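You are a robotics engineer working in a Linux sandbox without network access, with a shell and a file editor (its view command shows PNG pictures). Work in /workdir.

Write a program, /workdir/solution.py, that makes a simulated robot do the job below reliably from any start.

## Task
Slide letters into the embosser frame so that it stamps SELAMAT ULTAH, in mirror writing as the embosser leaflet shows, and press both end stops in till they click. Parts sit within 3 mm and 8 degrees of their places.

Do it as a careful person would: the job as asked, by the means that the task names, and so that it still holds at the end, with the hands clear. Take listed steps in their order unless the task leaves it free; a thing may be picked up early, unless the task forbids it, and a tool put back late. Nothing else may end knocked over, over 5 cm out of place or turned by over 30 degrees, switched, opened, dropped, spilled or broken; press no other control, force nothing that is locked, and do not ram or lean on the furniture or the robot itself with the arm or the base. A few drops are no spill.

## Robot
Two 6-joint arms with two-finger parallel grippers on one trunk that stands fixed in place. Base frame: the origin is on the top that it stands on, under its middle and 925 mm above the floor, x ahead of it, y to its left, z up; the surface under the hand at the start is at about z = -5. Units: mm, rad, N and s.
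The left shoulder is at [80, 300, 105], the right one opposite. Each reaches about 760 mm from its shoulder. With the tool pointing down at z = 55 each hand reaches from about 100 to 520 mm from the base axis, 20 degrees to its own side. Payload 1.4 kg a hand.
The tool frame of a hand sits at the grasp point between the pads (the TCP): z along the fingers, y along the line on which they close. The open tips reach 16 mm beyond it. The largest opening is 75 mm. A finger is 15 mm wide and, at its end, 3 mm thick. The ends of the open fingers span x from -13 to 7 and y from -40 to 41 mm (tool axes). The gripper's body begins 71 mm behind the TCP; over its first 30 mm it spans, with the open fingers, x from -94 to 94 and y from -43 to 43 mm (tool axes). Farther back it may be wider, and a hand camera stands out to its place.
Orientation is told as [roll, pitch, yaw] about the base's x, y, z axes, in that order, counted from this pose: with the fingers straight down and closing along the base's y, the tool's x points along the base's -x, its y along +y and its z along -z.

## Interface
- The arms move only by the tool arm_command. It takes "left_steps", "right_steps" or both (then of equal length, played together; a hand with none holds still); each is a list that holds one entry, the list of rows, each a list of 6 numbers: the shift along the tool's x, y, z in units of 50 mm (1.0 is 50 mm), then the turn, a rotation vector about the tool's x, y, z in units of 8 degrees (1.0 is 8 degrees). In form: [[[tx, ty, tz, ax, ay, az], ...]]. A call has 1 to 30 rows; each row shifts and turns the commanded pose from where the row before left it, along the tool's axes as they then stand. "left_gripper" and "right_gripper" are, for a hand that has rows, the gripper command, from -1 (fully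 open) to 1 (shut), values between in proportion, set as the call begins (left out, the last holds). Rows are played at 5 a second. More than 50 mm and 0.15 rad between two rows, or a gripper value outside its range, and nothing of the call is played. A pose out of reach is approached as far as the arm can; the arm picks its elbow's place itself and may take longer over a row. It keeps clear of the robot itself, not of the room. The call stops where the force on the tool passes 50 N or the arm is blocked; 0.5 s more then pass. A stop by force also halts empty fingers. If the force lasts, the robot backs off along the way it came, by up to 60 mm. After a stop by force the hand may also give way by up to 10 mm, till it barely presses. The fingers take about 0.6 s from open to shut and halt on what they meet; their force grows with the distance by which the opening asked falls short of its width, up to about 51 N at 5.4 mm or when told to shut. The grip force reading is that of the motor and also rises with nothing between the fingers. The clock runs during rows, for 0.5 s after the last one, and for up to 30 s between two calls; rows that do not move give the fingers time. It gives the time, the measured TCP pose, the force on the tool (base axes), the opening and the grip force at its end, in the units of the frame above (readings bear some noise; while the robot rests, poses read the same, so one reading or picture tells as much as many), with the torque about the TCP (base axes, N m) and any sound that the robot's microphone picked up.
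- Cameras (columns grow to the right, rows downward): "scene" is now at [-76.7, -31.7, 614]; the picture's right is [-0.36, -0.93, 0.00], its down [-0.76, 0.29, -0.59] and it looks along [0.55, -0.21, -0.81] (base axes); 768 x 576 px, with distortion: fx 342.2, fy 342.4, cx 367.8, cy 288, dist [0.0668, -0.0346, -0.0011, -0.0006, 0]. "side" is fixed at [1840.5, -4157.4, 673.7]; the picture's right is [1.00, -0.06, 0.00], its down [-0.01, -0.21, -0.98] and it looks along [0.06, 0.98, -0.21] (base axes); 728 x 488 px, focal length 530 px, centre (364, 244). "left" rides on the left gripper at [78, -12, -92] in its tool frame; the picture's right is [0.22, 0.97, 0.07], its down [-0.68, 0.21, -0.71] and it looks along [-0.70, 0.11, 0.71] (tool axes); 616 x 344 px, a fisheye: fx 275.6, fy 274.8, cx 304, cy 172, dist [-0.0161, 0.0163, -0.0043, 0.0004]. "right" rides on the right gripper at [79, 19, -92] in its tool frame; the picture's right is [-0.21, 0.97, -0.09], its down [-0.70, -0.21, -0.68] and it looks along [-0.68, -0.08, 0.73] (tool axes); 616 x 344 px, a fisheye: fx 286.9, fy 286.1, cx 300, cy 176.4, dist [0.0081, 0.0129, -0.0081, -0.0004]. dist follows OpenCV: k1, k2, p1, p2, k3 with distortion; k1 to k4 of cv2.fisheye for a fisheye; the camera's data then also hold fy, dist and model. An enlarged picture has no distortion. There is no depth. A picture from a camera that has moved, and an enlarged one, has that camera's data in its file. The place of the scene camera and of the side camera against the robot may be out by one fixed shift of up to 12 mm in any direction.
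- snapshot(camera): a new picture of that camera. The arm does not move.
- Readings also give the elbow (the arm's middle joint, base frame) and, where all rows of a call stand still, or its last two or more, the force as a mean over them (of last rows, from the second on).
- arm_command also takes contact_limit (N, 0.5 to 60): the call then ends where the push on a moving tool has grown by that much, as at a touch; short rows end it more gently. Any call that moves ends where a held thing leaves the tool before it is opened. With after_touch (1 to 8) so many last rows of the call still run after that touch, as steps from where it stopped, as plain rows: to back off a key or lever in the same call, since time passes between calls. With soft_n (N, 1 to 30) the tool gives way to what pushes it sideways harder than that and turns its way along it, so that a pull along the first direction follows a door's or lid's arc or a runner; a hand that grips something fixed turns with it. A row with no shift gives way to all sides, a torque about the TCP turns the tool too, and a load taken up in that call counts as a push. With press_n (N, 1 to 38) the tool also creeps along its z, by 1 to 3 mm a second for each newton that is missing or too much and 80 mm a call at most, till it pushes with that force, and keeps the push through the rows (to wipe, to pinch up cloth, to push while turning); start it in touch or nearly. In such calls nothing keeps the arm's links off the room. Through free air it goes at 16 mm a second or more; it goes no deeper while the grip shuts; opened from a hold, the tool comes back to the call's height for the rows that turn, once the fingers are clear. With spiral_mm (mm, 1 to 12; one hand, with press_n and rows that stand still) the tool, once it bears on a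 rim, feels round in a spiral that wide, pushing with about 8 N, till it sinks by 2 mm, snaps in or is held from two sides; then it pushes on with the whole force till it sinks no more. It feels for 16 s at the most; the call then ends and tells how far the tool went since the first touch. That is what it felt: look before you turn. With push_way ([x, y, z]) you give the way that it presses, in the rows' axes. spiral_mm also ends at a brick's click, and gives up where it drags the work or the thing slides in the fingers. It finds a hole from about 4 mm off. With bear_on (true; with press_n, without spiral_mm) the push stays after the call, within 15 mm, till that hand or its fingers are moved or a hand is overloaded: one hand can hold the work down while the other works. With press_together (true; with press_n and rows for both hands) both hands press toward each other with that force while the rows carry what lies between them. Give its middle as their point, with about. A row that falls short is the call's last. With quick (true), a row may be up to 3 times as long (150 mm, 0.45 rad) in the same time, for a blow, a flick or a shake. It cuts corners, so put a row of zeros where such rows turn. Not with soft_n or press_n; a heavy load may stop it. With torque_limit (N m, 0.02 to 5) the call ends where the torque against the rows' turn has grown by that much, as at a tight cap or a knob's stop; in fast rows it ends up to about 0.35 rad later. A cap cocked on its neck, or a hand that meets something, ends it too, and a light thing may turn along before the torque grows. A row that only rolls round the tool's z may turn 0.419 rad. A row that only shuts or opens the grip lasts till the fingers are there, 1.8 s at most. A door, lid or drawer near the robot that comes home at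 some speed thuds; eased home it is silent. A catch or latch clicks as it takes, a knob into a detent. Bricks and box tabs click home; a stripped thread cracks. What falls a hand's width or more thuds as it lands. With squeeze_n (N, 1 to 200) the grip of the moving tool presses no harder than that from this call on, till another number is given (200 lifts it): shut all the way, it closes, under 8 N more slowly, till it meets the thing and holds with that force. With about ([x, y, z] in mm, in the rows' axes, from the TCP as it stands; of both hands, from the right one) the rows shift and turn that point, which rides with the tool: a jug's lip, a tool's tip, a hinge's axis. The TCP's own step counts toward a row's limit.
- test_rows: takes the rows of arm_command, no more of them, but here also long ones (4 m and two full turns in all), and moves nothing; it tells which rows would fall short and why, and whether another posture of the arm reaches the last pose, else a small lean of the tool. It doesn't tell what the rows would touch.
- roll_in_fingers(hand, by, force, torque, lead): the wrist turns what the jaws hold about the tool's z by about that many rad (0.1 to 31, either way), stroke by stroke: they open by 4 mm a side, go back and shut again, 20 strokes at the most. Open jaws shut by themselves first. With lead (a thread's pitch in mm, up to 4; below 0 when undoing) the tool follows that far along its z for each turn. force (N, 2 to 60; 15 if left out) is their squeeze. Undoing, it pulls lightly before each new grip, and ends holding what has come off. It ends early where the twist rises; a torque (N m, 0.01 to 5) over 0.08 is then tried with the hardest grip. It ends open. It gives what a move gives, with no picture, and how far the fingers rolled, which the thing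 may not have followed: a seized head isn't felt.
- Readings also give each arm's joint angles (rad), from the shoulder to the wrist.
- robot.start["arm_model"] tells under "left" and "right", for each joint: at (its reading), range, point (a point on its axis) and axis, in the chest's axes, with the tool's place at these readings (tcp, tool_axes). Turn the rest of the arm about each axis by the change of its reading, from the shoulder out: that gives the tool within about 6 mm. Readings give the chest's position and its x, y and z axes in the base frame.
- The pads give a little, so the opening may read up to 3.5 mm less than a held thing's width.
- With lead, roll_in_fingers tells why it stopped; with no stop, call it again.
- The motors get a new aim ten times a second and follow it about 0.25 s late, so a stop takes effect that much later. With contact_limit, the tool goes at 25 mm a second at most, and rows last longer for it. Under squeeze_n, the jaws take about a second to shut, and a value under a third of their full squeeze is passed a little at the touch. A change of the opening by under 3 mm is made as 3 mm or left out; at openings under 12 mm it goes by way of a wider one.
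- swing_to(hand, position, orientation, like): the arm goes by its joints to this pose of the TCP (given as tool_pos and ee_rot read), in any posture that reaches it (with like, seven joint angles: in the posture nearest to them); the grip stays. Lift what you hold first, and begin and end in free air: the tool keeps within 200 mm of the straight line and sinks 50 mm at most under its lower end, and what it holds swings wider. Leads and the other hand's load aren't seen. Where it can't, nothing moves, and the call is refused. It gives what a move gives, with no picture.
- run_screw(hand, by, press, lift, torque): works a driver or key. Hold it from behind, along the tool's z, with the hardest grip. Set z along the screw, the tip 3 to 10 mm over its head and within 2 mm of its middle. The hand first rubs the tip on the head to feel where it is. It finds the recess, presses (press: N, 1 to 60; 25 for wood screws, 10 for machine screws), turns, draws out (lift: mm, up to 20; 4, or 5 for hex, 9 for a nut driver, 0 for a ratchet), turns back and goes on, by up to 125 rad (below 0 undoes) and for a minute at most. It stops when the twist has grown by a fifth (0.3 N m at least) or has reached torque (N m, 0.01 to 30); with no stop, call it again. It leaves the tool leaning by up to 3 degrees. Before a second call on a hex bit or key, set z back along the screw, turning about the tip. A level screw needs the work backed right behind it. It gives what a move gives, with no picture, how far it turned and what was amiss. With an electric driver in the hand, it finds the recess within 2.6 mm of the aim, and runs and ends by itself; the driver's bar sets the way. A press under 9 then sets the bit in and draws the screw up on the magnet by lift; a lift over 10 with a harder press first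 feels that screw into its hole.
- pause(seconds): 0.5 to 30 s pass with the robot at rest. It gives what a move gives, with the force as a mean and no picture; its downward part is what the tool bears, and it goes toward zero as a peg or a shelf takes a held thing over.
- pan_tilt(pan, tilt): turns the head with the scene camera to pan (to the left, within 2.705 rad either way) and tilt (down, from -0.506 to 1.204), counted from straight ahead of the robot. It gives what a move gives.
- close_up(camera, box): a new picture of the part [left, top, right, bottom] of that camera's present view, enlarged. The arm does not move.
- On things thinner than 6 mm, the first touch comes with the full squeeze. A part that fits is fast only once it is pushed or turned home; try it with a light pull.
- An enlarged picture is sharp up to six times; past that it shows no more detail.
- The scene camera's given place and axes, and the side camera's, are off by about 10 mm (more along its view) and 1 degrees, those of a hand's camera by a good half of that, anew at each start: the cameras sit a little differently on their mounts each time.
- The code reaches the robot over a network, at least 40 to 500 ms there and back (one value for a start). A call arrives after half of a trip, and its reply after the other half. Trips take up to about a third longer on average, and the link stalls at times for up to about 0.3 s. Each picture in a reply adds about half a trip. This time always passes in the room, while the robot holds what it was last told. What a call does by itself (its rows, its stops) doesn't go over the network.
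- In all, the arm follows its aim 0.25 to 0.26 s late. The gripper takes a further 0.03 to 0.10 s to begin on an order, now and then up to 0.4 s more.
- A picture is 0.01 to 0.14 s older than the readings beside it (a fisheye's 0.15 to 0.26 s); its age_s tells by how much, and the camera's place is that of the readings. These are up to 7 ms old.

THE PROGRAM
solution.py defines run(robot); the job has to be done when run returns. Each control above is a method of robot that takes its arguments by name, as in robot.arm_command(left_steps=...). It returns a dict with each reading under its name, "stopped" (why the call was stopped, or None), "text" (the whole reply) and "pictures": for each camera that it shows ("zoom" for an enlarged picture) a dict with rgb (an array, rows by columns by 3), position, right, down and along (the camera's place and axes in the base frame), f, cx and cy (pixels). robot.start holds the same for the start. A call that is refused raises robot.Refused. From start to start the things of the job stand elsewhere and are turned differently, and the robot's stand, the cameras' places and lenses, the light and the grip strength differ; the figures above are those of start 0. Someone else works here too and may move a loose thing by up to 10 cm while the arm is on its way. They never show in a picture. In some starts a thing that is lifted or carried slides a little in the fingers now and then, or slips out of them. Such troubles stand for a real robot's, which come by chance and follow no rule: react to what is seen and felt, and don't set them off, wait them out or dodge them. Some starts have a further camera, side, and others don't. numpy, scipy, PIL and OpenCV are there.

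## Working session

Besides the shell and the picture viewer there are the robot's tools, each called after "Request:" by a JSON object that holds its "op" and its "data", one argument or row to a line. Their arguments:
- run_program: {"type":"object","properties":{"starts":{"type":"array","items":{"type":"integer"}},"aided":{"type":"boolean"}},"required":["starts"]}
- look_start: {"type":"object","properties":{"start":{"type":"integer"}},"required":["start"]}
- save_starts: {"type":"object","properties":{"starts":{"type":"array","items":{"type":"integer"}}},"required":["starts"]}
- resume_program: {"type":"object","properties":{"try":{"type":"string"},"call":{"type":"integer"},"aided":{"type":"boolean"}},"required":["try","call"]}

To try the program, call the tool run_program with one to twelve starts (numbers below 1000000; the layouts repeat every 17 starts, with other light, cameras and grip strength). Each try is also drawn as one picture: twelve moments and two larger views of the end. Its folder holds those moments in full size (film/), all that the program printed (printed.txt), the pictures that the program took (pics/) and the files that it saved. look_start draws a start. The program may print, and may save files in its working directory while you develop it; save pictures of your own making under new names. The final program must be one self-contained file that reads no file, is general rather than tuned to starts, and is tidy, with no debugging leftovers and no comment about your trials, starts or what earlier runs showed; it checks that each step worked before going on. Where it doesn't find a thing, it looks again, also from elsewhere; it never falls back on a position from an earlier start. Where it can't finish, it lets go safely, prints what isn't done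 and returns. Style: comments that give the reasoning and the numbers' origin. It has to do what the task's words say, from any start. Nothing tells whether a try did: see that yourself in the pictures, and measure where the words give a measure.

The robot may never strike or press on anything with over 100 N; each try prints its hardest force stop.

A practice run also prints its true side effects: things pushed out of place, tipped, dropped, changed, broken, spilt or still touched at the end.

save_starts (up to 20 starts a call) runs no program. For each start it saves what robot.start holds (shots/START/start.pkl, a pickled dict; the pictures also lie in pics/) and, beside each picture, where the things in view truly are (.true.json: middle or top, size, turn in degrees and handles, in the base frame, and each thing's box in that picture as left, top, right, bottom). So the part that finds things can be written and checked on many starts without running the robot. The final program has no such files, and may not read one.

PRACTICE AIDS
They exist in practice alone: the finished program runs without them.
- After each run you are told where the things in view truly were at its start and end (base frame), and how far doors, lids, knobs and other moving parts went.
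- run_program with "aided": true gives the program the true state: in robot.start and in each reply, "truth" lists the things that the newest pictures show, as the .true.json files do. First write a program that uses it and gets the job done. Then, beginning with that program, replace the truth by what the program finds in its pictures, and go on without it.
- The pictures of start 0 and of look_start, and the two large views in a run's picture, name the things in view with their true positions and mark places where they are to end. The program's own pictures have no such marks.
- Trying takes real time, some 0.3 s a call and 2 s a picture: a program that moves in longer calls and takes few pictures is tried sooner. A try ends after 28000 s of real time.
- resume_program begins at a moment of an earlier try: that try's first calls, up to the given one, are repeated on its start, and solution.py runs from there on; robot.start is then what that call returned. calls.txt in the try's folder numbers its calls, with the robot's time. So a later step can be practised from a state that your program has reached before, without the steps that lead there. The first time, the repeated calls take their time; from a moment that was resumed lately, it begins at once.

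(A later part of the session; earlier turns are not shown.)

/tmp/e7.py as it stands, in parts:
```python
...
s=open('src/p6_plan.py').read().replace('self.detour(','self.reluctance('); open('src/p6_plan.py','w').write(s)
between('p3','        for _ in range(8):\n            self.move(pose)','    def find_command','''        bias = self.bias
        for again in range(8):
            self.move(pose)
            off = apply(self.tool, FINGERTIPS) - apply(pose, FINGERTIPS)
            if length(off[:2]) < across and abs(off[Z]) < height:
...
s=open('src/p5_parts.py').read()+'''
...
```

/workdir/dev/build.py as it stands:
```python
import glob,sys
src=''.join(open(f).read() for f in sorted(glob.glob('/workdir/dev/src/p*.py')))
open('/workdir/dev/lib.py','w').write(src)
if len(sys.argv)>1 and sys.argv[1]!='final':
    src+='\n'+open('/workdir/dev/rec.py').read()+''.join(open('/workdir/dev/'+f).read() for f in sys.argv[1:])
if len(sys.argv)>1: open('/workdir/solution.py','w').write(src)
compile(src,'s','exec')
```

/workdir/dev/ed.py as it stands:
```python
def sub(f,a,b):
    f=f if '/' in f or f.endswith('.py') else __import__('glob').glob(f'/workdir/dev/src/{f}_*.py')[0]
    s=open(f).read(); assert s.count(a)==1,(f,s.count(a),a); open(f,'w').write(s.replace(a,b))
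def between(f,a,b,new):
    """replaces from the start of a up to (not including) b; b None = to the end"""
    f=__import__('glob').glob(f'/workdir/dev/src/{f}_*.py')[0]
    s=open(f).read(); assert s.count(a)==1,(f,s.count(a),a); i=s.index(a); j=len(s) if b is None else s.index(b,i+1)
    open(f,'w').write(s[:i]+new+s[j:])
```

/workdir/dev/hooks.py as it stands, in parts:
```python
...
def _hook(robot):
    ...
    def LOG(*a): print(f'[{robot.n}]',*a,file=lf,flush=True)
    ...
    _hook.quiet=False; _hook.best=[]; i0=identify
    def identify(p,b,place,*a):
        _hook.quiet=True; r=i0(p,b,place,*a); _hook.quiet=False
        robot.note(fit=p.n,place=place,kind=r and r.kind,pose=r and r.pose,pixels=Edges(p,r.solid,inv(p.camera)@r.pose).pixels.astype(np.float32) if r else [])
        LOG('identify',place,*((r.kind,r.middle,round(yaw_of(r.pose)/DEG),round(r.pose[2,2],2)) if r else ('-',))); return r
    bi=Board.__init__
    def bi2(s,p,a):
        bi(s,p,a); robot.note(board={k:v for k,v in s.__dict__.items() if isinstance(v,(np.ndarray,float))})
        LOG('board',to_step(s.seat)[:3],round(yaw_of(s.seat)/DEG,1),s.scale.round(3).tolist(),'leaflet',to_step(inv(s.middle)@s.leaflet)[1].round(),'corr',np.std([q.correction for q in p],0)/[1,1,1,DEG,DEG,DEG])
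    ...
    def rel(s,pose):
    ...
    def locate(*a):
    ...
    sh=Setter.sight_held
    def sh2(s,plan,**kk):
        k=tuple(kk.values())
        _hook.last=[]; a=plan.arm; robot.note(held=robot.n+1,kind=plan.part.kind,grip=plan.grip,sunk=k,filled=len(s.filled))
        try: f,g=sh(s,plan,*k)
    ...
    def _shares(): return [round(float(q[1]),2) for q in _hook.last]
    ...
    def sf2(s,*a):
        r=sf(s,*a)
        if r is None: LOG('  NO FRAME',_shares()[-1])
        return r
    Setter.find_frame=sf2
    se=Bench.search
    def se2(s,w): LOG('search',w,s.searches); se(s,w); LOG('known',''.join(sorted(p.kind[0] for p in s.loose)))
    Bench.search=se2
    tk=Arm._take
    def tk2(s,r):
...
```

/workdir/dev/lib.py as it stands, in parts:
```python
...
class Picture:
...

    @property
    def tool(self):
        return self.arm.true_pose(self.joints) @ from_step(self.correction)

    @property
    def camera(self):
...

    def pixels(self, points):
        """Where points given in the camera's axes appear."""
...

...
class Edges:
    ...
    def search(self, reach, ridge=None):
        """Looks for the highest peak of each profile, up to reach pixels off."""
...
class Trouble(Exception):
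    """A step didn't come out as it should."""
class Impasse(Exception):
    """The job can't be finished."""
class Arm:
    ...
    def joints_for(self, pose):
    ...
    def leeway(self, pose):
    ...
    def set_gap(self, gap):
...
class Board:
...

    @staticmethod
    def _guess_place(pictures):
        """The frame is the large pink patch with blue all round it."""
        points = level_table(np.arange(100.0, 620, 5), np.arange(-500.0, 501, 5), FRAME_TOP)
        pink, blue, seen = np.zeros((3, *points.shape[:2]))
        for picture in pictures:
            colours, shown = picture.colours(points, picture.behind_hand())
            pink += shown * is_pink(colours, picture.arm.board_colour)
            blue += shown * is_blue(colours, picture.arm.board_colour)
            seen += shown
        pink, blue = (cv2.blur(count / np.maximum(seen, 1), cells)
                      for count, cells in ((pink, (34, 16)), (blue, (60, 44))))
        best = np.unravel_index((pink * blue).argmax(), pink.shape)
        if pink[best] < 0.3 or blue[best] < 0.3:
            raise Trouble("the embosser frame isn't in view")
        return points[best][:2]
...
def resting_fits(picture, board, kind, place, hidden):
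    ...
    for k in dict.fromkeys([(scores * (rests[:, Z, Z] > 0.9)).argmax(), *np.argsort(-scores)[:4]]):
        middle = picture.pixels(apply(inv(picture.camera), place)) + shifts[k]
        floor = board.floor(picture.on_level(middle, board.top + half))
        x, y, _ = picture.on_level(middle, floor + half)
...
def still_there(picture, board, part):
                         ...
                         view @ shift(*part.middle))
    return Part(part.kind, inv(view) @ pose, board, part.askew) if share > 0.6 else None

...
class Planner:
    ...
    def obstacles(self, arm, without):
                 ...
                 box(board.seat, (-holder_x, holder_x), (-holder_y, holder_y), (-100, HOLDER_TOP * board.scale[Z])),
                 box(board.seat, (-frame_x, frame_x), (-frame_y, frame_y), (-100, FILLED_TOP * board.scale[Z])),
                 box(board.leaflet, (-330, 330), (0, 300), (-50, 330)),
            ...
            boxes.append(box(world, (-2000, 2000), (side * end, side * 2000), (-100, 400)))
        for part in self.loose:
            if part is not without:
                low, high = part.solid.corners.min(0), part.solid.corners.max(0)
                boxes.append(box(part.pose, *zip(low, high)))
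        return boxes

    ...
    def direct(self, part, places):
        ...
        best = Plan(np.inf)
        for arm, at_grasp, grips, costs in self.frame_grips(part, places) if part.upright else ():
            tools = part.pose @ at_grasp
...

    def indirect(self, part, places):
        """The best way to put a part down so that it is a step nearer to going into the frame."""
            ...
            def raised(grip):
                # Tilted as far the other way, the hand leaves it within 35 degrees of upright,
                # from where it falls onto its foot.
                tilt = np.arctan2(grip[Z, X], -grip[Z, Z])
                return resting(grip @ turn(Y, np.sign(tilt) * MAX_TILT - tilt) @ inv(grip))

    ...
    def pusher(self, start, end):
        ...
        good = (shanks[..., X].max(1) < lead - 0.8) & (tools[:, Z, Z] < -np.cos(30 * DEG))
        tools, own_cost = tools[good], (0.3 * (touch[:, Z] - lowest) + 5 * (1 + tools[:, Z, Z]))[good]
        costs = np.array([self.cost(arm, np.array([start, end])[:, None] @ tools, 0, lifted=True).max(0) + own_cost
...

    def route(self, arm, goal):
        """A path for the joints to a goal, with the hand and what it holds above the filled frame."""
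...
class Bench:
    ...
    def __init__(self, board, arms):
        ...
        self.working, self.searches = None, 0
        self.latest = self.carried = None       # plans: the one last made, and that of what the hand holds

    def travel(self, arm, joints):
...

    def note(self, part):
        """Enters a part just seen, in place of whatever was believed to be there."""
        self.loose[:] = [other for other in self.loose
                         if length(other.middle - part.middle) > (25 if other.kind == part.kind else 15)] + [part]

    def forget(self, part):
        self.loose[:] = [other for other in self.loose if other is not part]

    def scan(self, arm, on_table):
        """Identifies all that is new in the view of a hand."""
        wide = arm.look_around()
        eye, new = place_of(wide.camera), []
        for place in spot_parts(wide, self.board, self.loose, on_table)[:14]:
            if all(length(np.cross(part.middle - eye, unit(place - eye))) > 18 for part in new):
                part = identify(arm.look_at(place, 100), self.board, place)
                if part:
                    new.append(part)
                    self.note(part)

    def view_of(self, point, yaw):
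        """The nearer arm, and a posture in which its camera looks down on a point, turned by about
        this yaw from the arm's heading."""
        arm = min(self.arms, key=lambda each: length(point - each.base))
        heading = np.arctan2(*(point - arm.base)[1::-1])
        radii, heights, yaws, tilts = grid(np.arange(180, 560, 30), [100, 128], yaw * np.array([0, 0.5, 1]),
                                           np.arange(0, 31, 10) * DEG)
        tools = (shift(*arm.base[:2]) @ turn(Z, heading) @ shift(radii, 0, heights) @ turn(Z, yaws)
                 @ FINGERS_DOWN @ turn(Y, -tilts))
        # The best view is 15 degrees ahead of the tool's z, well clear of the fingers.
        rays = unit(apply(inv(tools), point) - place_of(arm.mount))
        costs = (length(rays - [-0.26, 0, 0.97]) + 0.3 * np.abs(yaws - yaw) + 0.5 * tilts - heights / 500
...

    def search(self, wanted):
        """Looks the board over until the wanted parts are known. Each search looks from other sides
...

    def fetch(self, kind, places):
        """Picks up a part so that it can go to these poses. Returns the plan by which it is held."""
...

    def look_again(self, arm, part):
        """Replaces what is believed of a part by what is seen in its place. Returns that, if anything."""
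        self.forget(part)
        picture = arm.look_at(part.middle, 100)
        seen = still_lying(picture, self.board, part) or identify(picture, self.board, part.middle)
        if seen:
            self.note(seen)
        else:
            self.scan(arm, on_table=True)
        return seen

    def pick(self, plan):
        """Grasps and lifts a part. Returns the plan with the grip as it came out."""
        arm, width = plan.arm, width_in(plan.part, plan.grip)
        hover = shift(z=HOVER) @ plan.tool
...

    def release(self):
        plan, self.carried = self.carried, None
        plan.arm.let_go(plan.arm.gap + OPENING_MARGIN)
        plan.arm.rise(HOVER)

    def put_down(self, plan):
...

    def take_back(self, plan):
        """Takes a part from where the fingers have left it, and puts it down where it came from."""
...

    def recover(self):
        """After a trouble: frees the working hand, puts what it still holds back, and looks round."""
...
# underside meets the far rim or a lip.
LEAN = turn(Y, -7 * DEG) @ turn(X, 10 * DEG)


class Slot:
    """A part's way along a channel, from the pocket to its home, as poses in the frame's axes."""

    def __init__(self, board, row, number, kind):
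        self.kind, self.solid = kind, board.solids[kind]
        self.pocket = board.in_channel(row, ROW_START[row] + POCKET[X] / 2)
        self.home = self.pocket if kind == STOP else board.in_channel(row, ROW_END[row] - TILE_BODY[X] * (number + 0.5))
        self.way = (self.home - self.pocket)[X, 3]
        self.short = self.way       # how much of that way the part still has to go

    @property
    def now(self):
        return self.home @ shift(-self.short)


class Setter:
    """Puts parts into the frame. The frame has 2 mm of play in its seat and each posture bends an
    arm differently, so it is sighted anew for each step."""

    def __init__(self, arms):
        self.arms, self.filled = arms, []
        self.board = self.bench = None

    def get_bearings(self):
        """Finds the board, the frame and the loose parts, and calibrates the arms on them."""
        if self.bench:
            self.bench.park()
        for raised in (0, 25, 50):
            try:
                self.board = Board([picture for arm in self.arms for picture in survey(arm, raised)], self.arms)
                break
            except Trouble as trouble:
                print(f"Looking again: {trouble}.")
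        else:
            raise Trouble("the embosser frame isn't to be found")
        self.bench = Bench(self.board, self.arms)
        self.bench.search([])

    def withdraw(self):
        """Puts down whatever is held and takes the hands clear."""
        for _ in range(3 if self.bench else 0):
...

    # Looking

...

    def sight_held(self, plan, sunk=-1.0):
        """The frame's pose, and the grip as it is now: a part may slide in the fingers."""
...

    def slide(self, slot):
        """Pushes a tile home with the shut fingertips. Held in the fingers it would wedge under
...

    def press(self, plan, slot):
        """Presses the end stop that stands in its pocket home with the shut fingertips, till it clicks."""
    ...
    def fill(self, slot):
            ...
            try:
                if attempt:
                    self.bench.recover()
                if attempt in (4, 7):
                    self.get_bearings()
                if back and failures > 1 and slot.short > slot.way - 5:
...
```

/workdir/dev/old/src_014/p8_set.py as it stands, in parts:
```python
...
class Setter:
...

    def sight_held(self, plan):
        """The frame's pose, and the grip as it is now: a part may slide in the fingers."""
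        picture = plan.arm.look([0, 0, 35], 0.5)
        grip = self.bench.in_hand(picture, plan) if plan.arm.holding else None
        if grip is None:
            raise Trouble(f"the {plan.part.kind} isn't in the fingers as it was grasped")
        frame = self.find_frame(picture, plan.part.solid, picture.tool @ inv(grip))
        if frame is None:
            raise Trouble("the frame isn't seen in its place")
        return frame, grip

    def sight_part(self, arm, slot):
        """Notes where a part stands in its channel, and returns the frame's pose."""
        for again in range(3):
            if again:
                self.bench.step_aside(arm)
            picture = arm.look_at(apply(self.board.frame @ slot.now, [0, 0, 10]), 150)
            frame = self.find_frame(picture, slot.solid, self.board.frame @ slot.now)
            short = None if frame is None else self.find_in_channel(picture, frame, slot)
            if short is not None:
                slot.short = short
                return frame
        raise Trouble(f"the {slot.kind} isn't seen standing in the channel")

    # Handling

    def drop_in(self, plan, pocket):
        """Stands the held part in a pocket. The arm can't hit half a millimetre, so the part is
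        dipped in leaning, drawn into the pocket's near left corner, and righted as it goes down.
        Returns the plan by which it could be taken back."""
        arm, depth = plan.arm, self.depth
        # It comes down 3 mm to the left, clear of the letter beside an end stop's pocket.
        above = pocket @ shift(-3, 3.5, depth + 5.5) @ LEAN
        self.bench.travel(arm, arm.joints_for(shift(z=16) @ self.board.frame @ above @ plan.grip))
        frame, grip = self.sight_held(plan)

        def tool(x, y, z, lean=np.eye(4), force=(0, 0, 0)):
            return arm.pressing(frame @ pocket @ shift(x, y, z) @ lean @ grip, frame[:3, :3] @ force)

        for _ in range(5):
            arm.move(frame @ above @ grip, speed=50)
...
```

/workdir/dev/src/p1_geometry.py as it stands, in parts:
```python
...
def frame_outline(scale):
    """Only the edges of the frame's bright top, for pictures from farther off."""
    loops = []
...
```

```bash
cd /workdir/dev && cat > e3.py <<'E'
from ed import *
sub('p5','''    middle = picture.pixels(apply(inv(picture.camera), place))
    raised =''','''    turns = turns[turns[:, Z, Z] > -0.2] if kind == STOP else turns
    middle = picture.pixels(apply(inv(picture.camera), place))
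    raised =''')
# ---- p6
sub('p6','''box(board.seat, (-frame_x, frame_x), (-frame_y, frame_y), (-100, FILLED_TOP * board.scale[Z])),''',
 '''box(board.frame, (-frame_x, frame_x), (-frame_y, frame_y), (-100, FRAME_TOP * board.scale[Z])),''')
sub('p6','''        for part in self.loose:
            if part is not without:
                low, high = part.solid.corners.min(0), part.solid.corners.max(0)
                boxes.append(box(part.pose, *zip(low, high)))
''','''        for solid, pose in board.set_parts + [(part.solid, part.pose) for part in self.loose if part is not without]:
            boxes.append(box(pose, *zip(solid.corners.min(0), solid.corners.max(0))))
''')
sub('p6','if part.upright else ():','if part.upright and not part.askew else ():')
between('p6','''    @staticmethod
    def loose_grips''','    def indirect','''    @staticmethod
    def loose_grips(part, tilts):
        """Grips on any two opposite faces of a part that stand about upright. A part that lies
        askew may be sunk among other things, so it can be taken higher up too."""
        closings = [way for way in (*np.eye(3), *-np.eye(3)) if abs(part.pose[Z, :3] @ way) < 0.6]
        middle = part.middle[Z] - apply(part.pose, part.solid.corners)[:, Z].min()
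        heights = middle + np.array([-3, 0, 3]) if part.askew else [middle if part.upright else 6.0]
        return np.vstack([grips_for(part, closings, tilts, height) for height in heights])

    def raising_grips(self, part):
        """The grips with which a lying part can be stood up: tilted as far as can be toward its top."""
        grips = self.loose_grips(part, [-MAX_TILT, MAX_TILT])
        return grips[(np.abs(grips[:, Z, Y]) < 0.5) & (grips[:, Z, Z] < -part.pose[Z, Z] - 0.1)]

''')
sub('p6','''                # from where it falls onto its foot.
''','''                # from where it falls onto its foot; one that was upside down falls onto its side.
''')
sub('p6','np.sign(tilt) * MAX_TILT - tilt','np.clip(tilt, -MAX_TILT, MAX_TILT) - tilt')
sub('p6','''    def route(self, arm, goal):''','''    def presser(self, point):
        """The arm, and the tool's pose, for the fingertips to press down on a point as flat as can be."""
        yaws, tilts = grid(np.arange(0, 360, 30) * DEG, np.arange(0, 29, 4) * DEG)
        tip, back, front = FINGER[0][:3]
        # Tilted, they touch with their front edges.
        touch = np.where(tilts > 0, front - 1, (back + front) / 2)
        tools = shift(*point) @ turn(Z, yaws) @ FINGERS_DOWN @ turn(Y, -tilts) @ shift(-touch, 0, -tip)
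        return self.handiest(tools[None], tools, tilts / (6 * DEG))

    def handiest(self, tools, choices, own_costs):
        """The arm and the choice for which a column of tool poses is easiest to get to."""
        costs = np.array([self.cost(arm, tools, 0, lifted=True).max(0) + own_costs
                          + 0.3 * np.abs(arm.joints_for(tools[0]) - arm.joints).max(1)
                          + length(place_of(arm.tool - tools[0])) / 300 for arm in self.arms])
        which, best = np.unravel_index(costs.argmin(), costs.shape)
        if np.isinf(costs.min()):
            raise Trouble("no arm reaches that part of the frame")
        return self.arms[which], choices[best]

    def route(self, arm, goal):''')
between('p6','        tools, own_cost = tools[good]','    def presser','''        costs = 0.3 * (touch[:, Z] - lowest) + 5 * (1 + tools[:, Z, Z])
        return self.handiest(np.array([start, end])[:, None] @ tools[good], tools[good], costs[good])

''')
# ---- p7
between('p7','    def note(self, part):','    def view_of','''    def note(self, part):
        """Enters a part just seen, in place of whatever was believed to be there."""
        self.forget(part)
        self.loose.append(part)

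    def forget(self, part):
        self.loose[:] = [other for other in self.loose
                         if length(other.middle - part.middle) > (25 if other.kind == part.kind else 15)]

    def knows(self, kinds):
        """Whether loose parts of all these kinds are known. A tile on its side may be any letter."""
        known = Counter(part.kind for part in self.loose)
        missing = Counter(kinds) - known
        return not missing[STOP] and sum(missing.values()) <= known[BLANK]

    def scan(self, arm, thorough=True):
        """Identifies all that is new in the view of a hand: if thorough, also what lies askew or on the table."""
        board, wide = self.board, arm.look_around()
        eye, new = place_of(wide.camera), []
        for place in spot_parts(wide, board, self.loose, thorough)[:14]:
            if all(length(np.cross(part.middle - eye, unit(place - eye))) > 18 for part in new):
                picture = arm.look_at(place, 100)
                part = identify(picture, board, place)
                if not part and thorough and board.beyond_edge(place) < 25:
                    part = identify(picture, board, place, askew=True)
                if part:
                    new.append(part)
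                    self.note(part)

''')
between('p7','    def search(self, wanted):','    def fetch(','''    def search(self, kinds=None):
        """Looks the whole board over or, more thoroughly, until parts of these kinds are known.
        Each search looks from other sides than the last."""
        yaw, spread = ((0.0, 0.55), (0.0, 1.05), (1.3, 0.9), (-1.3, 0.9))[self.searches % 4]
        views = [(x, y * spread) for k, x in enumerate((0.8, 0.27, -0.27, -0.8)) for y in ((-1, 1), (1, -1))[k % 2]]
        points = [apply(self.board.middle, [*(view * self.board.half), 0]) for view in views]
        if self.working and self.working.base[Y] > 0:
            points.reverse()
        self.searches += 1
        for point in [place_of(self.board.frame), *points] if kinds else points:
            if kinds and self.knows(kinds):
                return
            arm, joints = self.view_of(point, yaw)
            self.travel(arm, joints)
            self.scan(arm, thorough=bool(kinds))

    def plan(self, kind, places):
        """The next move toward having a part of this kind at these poses in the frame."""
        for _ in range(6):
            # What has fallen onto the frame is cleared off first. A tile on its side may be the missing letter.
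            groups = [[part for part in self.loose if part.askew and self.board.beyond_frame(part.middle) < 15]]
            if not groups[0]:
                groups = [[part for part in self.loose if part.kind == sought]
                          for sought in ((kind,) if kind == STOP else (kind, BLANK))]
            for parts in groups:
                best = min([self.planner.direct(part, places) for part in parts] + [Plan(np.inf)], key=lambda plan: plan.cost)
                if best.cost > 4:
                    for plan in (self.planner.indirect(part, places) for part in parts):
                        best = plan if plan.cost + 3 * (best.release is None) < best.cost else best
                if best.arm:
                    return best
            for part in itertools.chain(*groups):
                self.forget(part)
            self.search([kind])
        raise Impasse(f"no {kind} is to be found where it can be grasped")

''')
between('p7','    def look_again(','    def pick(','''    def look_again(self, arm, part):
        """Replaces what is believed of a part by what is seen in its place. Returns that, if anything."""
        self.forget(part)
        picture = arm.look_at(part.middle, 100)
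        seen = None if part.askew else identify(picture, self.board, part.middle)
        if not seen or seen.kind not in STROKES:
            seen = still_there(picture, self.board, part) or seen
        if seen:
            self.note(seen)
        else:
            self.scan(arm)
        return seen

''')
between('p7','''    @staticmethod
    def in_hand''','    def release','''    @staticmethod
    def in_hand(picture, plan):
        """The grip in which a part is truly held, or None if it isn't seen near the planned one.
        It can only slide and turn along the pads."""
        tool = inv(plan.arm.mount)
        # The pads give by 0.6 mm each.
        held = plan.part.solid.among([(fingers_solid(width_in(plan.part, plan.grip) + 1.2), plan.grip)])
        pose, share = locate(picture, held, tool @ inv(plan.grip), None, [2, 0.5, 2, 0.015, 0.03, 0.015],
                             tool @ shift(*PAD_MIDDLE))
        return inv(pose) @ tool if share > 0.4 else None

''')
sub('p7','''        plan, self.carried = self.carried, None
        plan.arm.let_go(plan.arm.gap + OPENING_MARGIN)
        plan.arm.rise(HOVER)
''','''        arm = self.carried.arm
        arm.let_go(arm.gap + OPENING_MARGIN)
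        self.carried = None
        arm.rise(HOVER)
''')
between('p7','    def take_back(','    def recover','')
sub('p7','''        self.carried = None
        self.scan(arm, on_table=True)''','''        self.latest = self.carried = None
        self.scan(arm)''')
# ---- p8
between('p8','class Slot:','    def withdraw','''class Slot:
    """A part's way along a channel, from the pocket to its home, as poses in the frame's axes."""

    def __init__(self, board, row, number, kind):
        self.kind, self.solid = kind, board.solids[kind]
        self.pocket = board.in_channel(row, ROW_START[row] + POCKET[X] / 2)
        self.home = self.pocket if kind == STOP else board.in_channel(row, ROW_END[row] - TILE_BODY[X] * (number + 0.5))
        self.way = (self.home - self.pocket)[X, 3]
        self.short = self.way       # how much of that way the part still has to go
        self.entered = False        # whether the part may be in the channel

    @property
    def now(self):
        return self.home @ shift(-self.short)


class Setter:
    """Puts parts into the frame. The frame has 2 mm of play in its seat and each posture bends an
    arm differently, so it is sighted anew for each step."""

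    def __init__(self, arms):
        self.arms, self.filled = arms, []
        self.board = self.bench = None

    @property
    def steps_left(self):
        steps = [(row, number, kind) for row, word in enumerate(ROWS) for number, kind in enumerate((*word, STOP))]
        return steps[len(self.filled):]

    @property
    def depth(self):
        return CHANNEL_DEPTH * self.board.scale[Z]

    @property
    def clicked(self):
        return any(arm.heard_click for arm in self.arms)

    def get_bearings(self):
        """Finds the board, the frame and the loose parts, and calibrates the arms on them."""
        if self.bench:
            self.bench.park()
        for raised in (0, 25, 50):
            try:
                self.board = Board([picture for arm in self.arms for picture in survey(arm, raised)], self.arms, self.filled)
                break
            except Trouble as trouble:
                print(f"Looking again: {trouble}.")
        else:
            raise Impasse("the embosser frame isn't to be found in its seat on the board")
        self.bench = Bench(self.board, self.arms)
        self.bench.search()

''')
sub('p8','''    @property
    def depth(self):
        return CHANNEL_DEPTH * self.board.scale[Z]

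    # Looking''','''    # Looking''')
sub('p8','if share > 0.6 else None','if share > 0.5 else None')
between('p8','    def sight_held(','    def slide(','''    def sight_held(self, plan):
        """The frame's pose, and the grip as it is now: a part may slide in the fingers."""
        picture = plan.arm.look(*HELD_VIEW)
        grip = self.bench.in_hand(picture, plan) if plan.arm.holding else None
        if grip is None:
            raise Trouble(f"the {plan.part.kind} isn't in the fingers as it was grasped")
        frame = self.find_frame(picture, plan.part.solid, picture.tool @ inv(grip))
        if frame is None:
            raise Trouble("the frame isn't seen in its place")
        return frame, grip

    def sight_part(self, arm, slot):
        """Notes where a part stands in its channel, and returns the frame's pose."""
        for again in range(3):
            if again:
                self.bench.step_aside(arm)
            picture = arm.look_at(apply(self.board.frame @ slot.now, [0, 0, 10]), 150)
            frame = self.find_frame(picture, slot.solid, self.board.frame @ slot.now)
            short = None if frame is None else self.find_in_channel(picture, frame, slot)
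            if short is not None:
                slot.short = short
                self.bench.forget(Part(slot.kind, frame @ slot.now, self.board))
                return frame
        # A tile that has been under the lips mustn't be picked up, as the frame would come with it.
        slot.entered = frame is None or slot.short < slot.way - 4
        raise Trouble(f"the {slot.kind} isn't seen standing in the channel")

    # Handling

    def drop_in(self, plan, slot):
        """Stands the held part in a pocket. The arm can't hit half a millimetre, so the part is
        dipped in leaning, drawn into the pocket's near left corner, and righted as it goes down."""
        arm, depth, pocket = plan.arm, self.depth, slot.pocket
        underside = slot.solid.corners[slot.solid.corners[:, Z] == 0]
        # It comes down 4 mm to the left, clear of the letter beside an end stop's pocket.
        above = pocket @ shift(-4, 4, depth + 7) @ LEAN
        self.bench.travel(arm, arm.joints_for(shift(z=16) @ self.board.frame @ above @ plan.grip))
        frame, grip = self.sight_held(plan)
        slot.entered, slot.short = True, slot.way

        def tool(x, y, z, lean=np.eye(4), force=(0, 0, 0)):
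            return arm.pressing(frame @ pocket @ shift(x, y, z) @ lean @ grip, frame[:3, :3] @ force)

        def held():
            return inv(frame @ pocket) @ arm.tool @ inv(grip)

        for _ in range(6):
            arm.move(frame @ above @ grip, speed=50)
            frame, grip = self.sight_held(plan)
            # Its middle is about level with the rim at the touch; 3 mm more make sure of that.
            arm.move(tool(4, 4, depth + 6, LEAN), tool(4, 4, depth - 3, LEAN), speed=30, free=False)
            touch = held()[Z, 3]
            # The whole board slides from about 5 N on, so the sideways pushes stay well under that.
            arm.move(tool(-1, 2, touch, LEAN, (-1.5, -0.5, -0.3)), tool(-1, 0, touch, LEAN, (-1, -1.5, -0.3)),
                     tool(-1, 0, touch - 3.5, force=(-0.7, -0.7, -0.3)), tool(0, 0, 0, force=(-0.3, -0.3, -3.5)),
                     speed=30, rest=2, free=False)
            seen = self.find_frame(arm.look(*HELD_VIEW), slot.solid, arm.tool @ inv(grip))
            frame = frame if seen is None else seen
            # Heights are measured to about 0.7 mm.
            if apply(held(), underside)[:, Z].max() < depth - 1.5 and abs(held()[Y, 3]) < 4 or self.clicked:
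                # Fingertips that reach into the pocket would wedge in it as they open.
                tips = apply(inv(frame @ pocket) @ arm.tool, fingers_solid(arm.gap).corners)[:, Z].min()
                if tips < depth + 1.5:
                    arm.rise(depth + 2.5 - tips)
                self.bench.release()
                return
            # In case it is in after all, its foot is drawn from under the lips before it is lifted.
            pulled = arm.pressing(arm.tool, -frame[:3, X])
            arm.move(pulled, shift(z=depth + 3 - held()[Z, 3]) @ pulled, speed=30, free=False)
        raise Trouble(f"the {slot.kind} doesn't go into the pocket")

''')
between('p8','    def press(',None,'''    def press(self, slot):
        """Presses the end stop that stands in its pocket home with the fingertips, till it clicks.
        Pressed off its middle it tilts and sticks, so the fingers are spread, and move on between tries."""
        top = apply(slot.home, [0, 0, STOP_BODY[Z] * self.board.scale[Z]])
        arm, presser = self.bench.planner.presser(apply(self.board.frame, top))
        for aside in (0, 2, -2):
            self.bench.travel(arm, arm.joints_for(shift(z=HOVER) @ presser))
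            arm.set_gap(PRESS_GAP)
            tool = self.sight_part(arm, slot) @ inv(self.board.frame) @ presser @ shift(aside)
            arm.settle(shift(z=5) @ tool, 1.5, 2.0)
            arm.move(shift(z=-1) @ tool, speed=30, free=False)
            touch = arm.tool
            # Push fits take up to about 25 N; the robot stops at 50. An easy one clicks as it is dropped in.
            for force in (14, 26, 38):
                arm.move(arm.pressing(touch, [0, 0, -force]), speed=50, rest=2, free=False)
                if self.clicked:
                    break
            arm.move(touch, shift(z=HOVER) @ touch, speed=60, free=False)
            if self.clicked:
                return
        raise Trouble("the end stop doesn't click")

    def fill(self, slot):
        """Brings a part home, taking up after each trouble from where things then stand."""
        self.bench.planner.failed.clear()
        for attempt in range(12):
            try:
                if attempt:
                    slot.entered &= not (self.bench.carried and self.bench.carried.arm.holding)
                    self.bench.recover()
                if attempt in (5, 9):
                    self.get_bearings()
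                if not slot.entered:
                    # A part that has got lost may lie in the way.
                    self.bench.search([kind for _, _, kind in self.steps_left]) if attempt else None
                    pocket = self.board.frame @ slot.pocket
                    plan = self.bench.fetch(slot.kind, [pocket, pocket @ LEAN])
                    for arm in self.arms:
                        arm.heard_click = False
                    self.drop_in(plan, slot)
                if slot.kind == STOP:
                    self.press(slot)
                else:
                    self.slide(slot)
                self.filled.append(slot)
                return
            except Trouble as trouble:
                print(f"Trying again: {trouble}.")
        raise Impasse(f"the {slot.kind} can't be set")


def run(robot):
    setter = Setter([Arm(robot, name) for name in ("right", "left")])
    try:
        setter.get_bearings()
        for step in setter.steps_left:
            setter.fill(Slot(setter.board, *step))
    except (Trouble, Impasse) as trouble:
        print(f"Giving up: {trouble}.")
    setter.withdraw()
    missing = [f"{kind} of {ROWS[row]}" for row, _, kind in setter.steps_left]
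    print("Not done: " + ", ".join(missing) if missing else "All letters are set and both end stops have clicked.")
''')
sub('p8','''                    # A part that has got lost may lie in the way.
                    self.bench.search([kind for _, _, kind in self.steps_left]) if attempt else None
''','''                    if attempt:
                        # A part that has got lost may lie in the way.
                        self.bench.search([kind for _, _, kind in self.steps_left])
''')
sub('p8','''LEAN = turn(Y, -7 * DEG) @ turn(X, 10 * DEG)
''','''LEAN = turn(Y, -7 * DEG) @ turn(X, 10 * DEG)
HELD_VIEW = ([0, 0, 35], 0.5)   # takes in a held part and the frame's left half under it
PRESS_GAP = 12.0                # both fingertips still stand on an end stop
''')
# ---- hooks
sub('hooks.py','''    def identify(p,b,place,*a):
        _hook.quiet=True; r=i0(p,b,place,*a); _hook.quiet=False
        robot.note(fit=p.n,place=place,kind=r and r.kind,''','''    def identify(p,b,place,askew=False):
        _hook.quiet=True; r=i0(p,b,place,askew); _hook.quiet=False
        if askew: LOG('askew',place,*((r.kind,r.middle,round(yaw_of(r.pose)/DEG),'tilt',round(np.arccos(min(1,r.pose[2,2]))/DEG)) if r else ('-',)))
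        robot.note(fit=p.n,place=place,askew=askew,filled=len(b.filled),kind=r and r.kind,''')
sub('hooks.py','''    def bi2(s,p,a):
        bi(s,p,a);''','''    def bi2(s,p,a,f):
        bi(s,p,a,f);''')
sub('hooks.py','''    def sh2(s,plan,**kk):
        k=tuple(kk.values())
''','''    def sh2(s,plan):
        k=()
''')
sub('hooks.py','''        if r is None: LOG('  NO FRAME',_shares()[-1])
''','''        if r is None: LOG('  NO FRAME',_shares()[-1])
        elif __import__('sys')._getframe(1).f_code.co_name=='drop_in':
            q=a[0].arm; LOG('  dip',rel(s,inv(r)@a[2]),'depth',round(s.depth,1),'tips',round(apply(inv(r)@q.tool,fingers_solid(q.gap).corners)[:,2].min()-20*s.board.scale[2],1),'F',q.reply[q.name+'_ft_force'],_shares()[-1])
''')
sub('hooks.py','def se2(s,w):','def se2(s,w=None):')
sub('hooks.py','''    tk=Arm._take''','''    pr=Planner.presser
    def pr2(s,p):
        r=pr(s,p); LOG('presser',r[0].name,'tilt',round(np.arccos(min(1,-r[1][2,2]))/DEG),'yaw',round(yaw_of(r[1]@FINGERS_DOWN)/DEG),'leeway',round(r[0].leeway(r[1]),2)); return r
    Planner.presser=pr2
    tk=Arm._take''')
E
PYTHONPATH=. python e3.py; python build.py hooks.py
cat >> rp.py <<'E'
def set_filled(B,k):
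    steps=[(r,n,c) for r,w in enumerate(ROWS) for n,c in enumerate((*w,STOP))]
    B.filled=[Slot(B,*s) for s in steps[:k]]
E
cat > t_ask.py <<'E'
from rp import *; import sys,time; from mont import mont
np.set_printoptions(precision=1,suppress=True,linewidth=200)
R=Run(16,9); B=R.board; set_filled(B,10); ims=[]
for n in R.pn:
    if 402<n<600 and R.zoom[n]['f']<400:
        p=R.pic(n)
        for pl in spot_parts(p,B,[],True):
            if B.beyond_frame(pl)<25:
                t=time.time(); a=identify(p,B,pl); r=identify(p,B,pl,True)
                print(n,pl,a and a.kind,r and (r.kind,r.middle,round(yaw_of(r.pose)/DEG),round(np.arccos(r.pose[2,2])/DEG)),round(time.time()-t,1))
E
python t_ask.py
```

```text
404 [ 319.2 -237.8   12.9] None ('tile', array([ 306.4, -227.5,   29.9]), -7, 172) 3.7
404 [ 339.2 -103.8   12.9] None ('T', array([ 332. , -115.5,   27.5]), -62, 16) 4.1
404 [ 295.2 -227.8   12.9] None ('tile', array([ 290.2, -240.3,   -8.5]), -8, 167) 3.9
404 [ 343.2 -247.8   12.9] None None 3.9
404 [ 339.2 -219.8   12.9] None None 3.8
416 [ 343.8 -106.9   12.9] None ('tile', array([ 336.4, -110.7,   28.2]), -52, 145) 4.2
422 [ 345.3 -118.1   12.9] None ('T', array([ 331.7, -116.4,   27.7]), -62, 16) 4.2
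445 [ 334.7 -111.2   12.9] None ('tile', array([ 327.6, -118.1,   41.8]), 29, 80) 3.9
448 [341.3 -91.6  12.9] None ('T', array([ 330.7, -114.2,   26.5]), -62, 17) 4.2
470 [ 342.7 -111.    12.9] None ('T', array([ 331.3, -115.9,   30.7]), -62, 31) 3.7
491 [ 343.1 -104.    12.9] None ('T', array([ 331.2, -116.6,   27.3]), -63, 17) 4.1
493 [ 341.7 -116.6   12.9] None ('tile', array([ 322.5, -114.4,   44.2]), 116, 64) 4.3
498 [ 340.3 -109.7   12.9] None None 3.6
504 [ 343.4 -142.5   12.9] None ('T', array([ 330.4, -117. ,   27.8]), -62, 16) 4.4
517 [ 344.9 -118.2   12.9] None ('T', array([ 331.3, -116.3,   26.9]), -62, 16) 4.3
522 [ 343.4 -105.    12.9] None ('tile', array([ 335. , -110.5,   28.6]), -53, 145) 4.3
545 [342.8 -98.4  12.9] None None 4.3
550 [ 334.3 -112.6   12.9] None ('tile', array([ 325.3, -116.5,   43. ]), 121, 84) 4.0
572 [395.3 -90.5  12.9] None None 3.9
574 [ 342.7 -124.9   12.9] None ('tile', array([ 335.8, -118.6,   27.7]), 43, 60) 4.4
580 [ 341.2 -113.1   12.9] None None 3.9
```

```bash
cd /workdir/dev && cat > mkdrop.py <<'E'
"""mkdrop.py start start ...: writes drop.py, a hook that lets parts fall at these (saved) starts"""
import sys,pickle
keys={}
for s in sys.argv[1:]:
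    st=pickle.load(open(f'/workdir/shots/{s}/start.pkl','rb')); keys[round(st['pictures']['left']['f'],1),round(st['pictures']['right']['f'],1)]=int(s)
open('/workdir/dev/drop.py','w').write(f'_DROPS={keys!r}\n'+'''
_run1=run
def run(robot):
    P=robot.start['pictures']; key=_DROPS.get((round(P['left']['f'],1),round(P['right']['f'],1)))
    if key is not None:
        rng=np.random.default_rng(key+SEED); done=set(); di=Setter.drop_in
        def di2(s,plan,slot):
            k=len(s.filled)
            if k in done or k<2 or (rng.random()>0.6 and slot.kind!=STOP): done.add(k); return di(s,plan,slot)
            done.add(k); a=plan.arm; B=s.board; mode=rng.choice(['frame','frame','high','low','route'])
            above=B.frame@slot.pocket@shift(-4,4,s.depth+7)@LEAN
            if mode=='route':
                path=s.bench.planner.route(a,a.joints_for(shift(z=16)@above@plan.grip)); a.follow(path[:rng.integers(1,len(path)+1)])
            elif mode=='frame':
                for _ in range(50):
                    t=B.frame@shift(rng.uniform(-100,80),rng.uniform(-55,55),FILLED_TOP*B.scale[2]+15)@turn(Z,rng.uniform(-1,1))@plan.grip
                    if a.leeway(t)>0 and s.bench.planner.clearance(a,t[None],20)>5: s.bench.travel(a,a.joints_for(t)); break
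            else:
                s.bench.travel(a,a.joints_for(shift(z=16)@above@plan.grip))
                if mode=='low': a.move(above@plan.grip,speed=50); slot.entered=True; slot.short=slot.way
            LOG('DROP',slot.kind,mode); a.set_gap(a.gap+8); a.set_gap(0); a.command_known=False
            raise Trouble('dropped')
        Setter.drop_in=di2
    _run1(robot)
'''.replace('SEED',__import__('os').environ.get('SEED','0')))
print(keys)
E
python mkdrop.py 0 1 5 6 7 13 && python build.py hooks.py drop.py
```

```text
{(275.6, 286.9): 0, (264.4, 256.2): 1, (282.0, 271.8): 5, (274.5, 287.8): 6, (273.5, 278.2): 7, (279.5, 272.4): 13}
```

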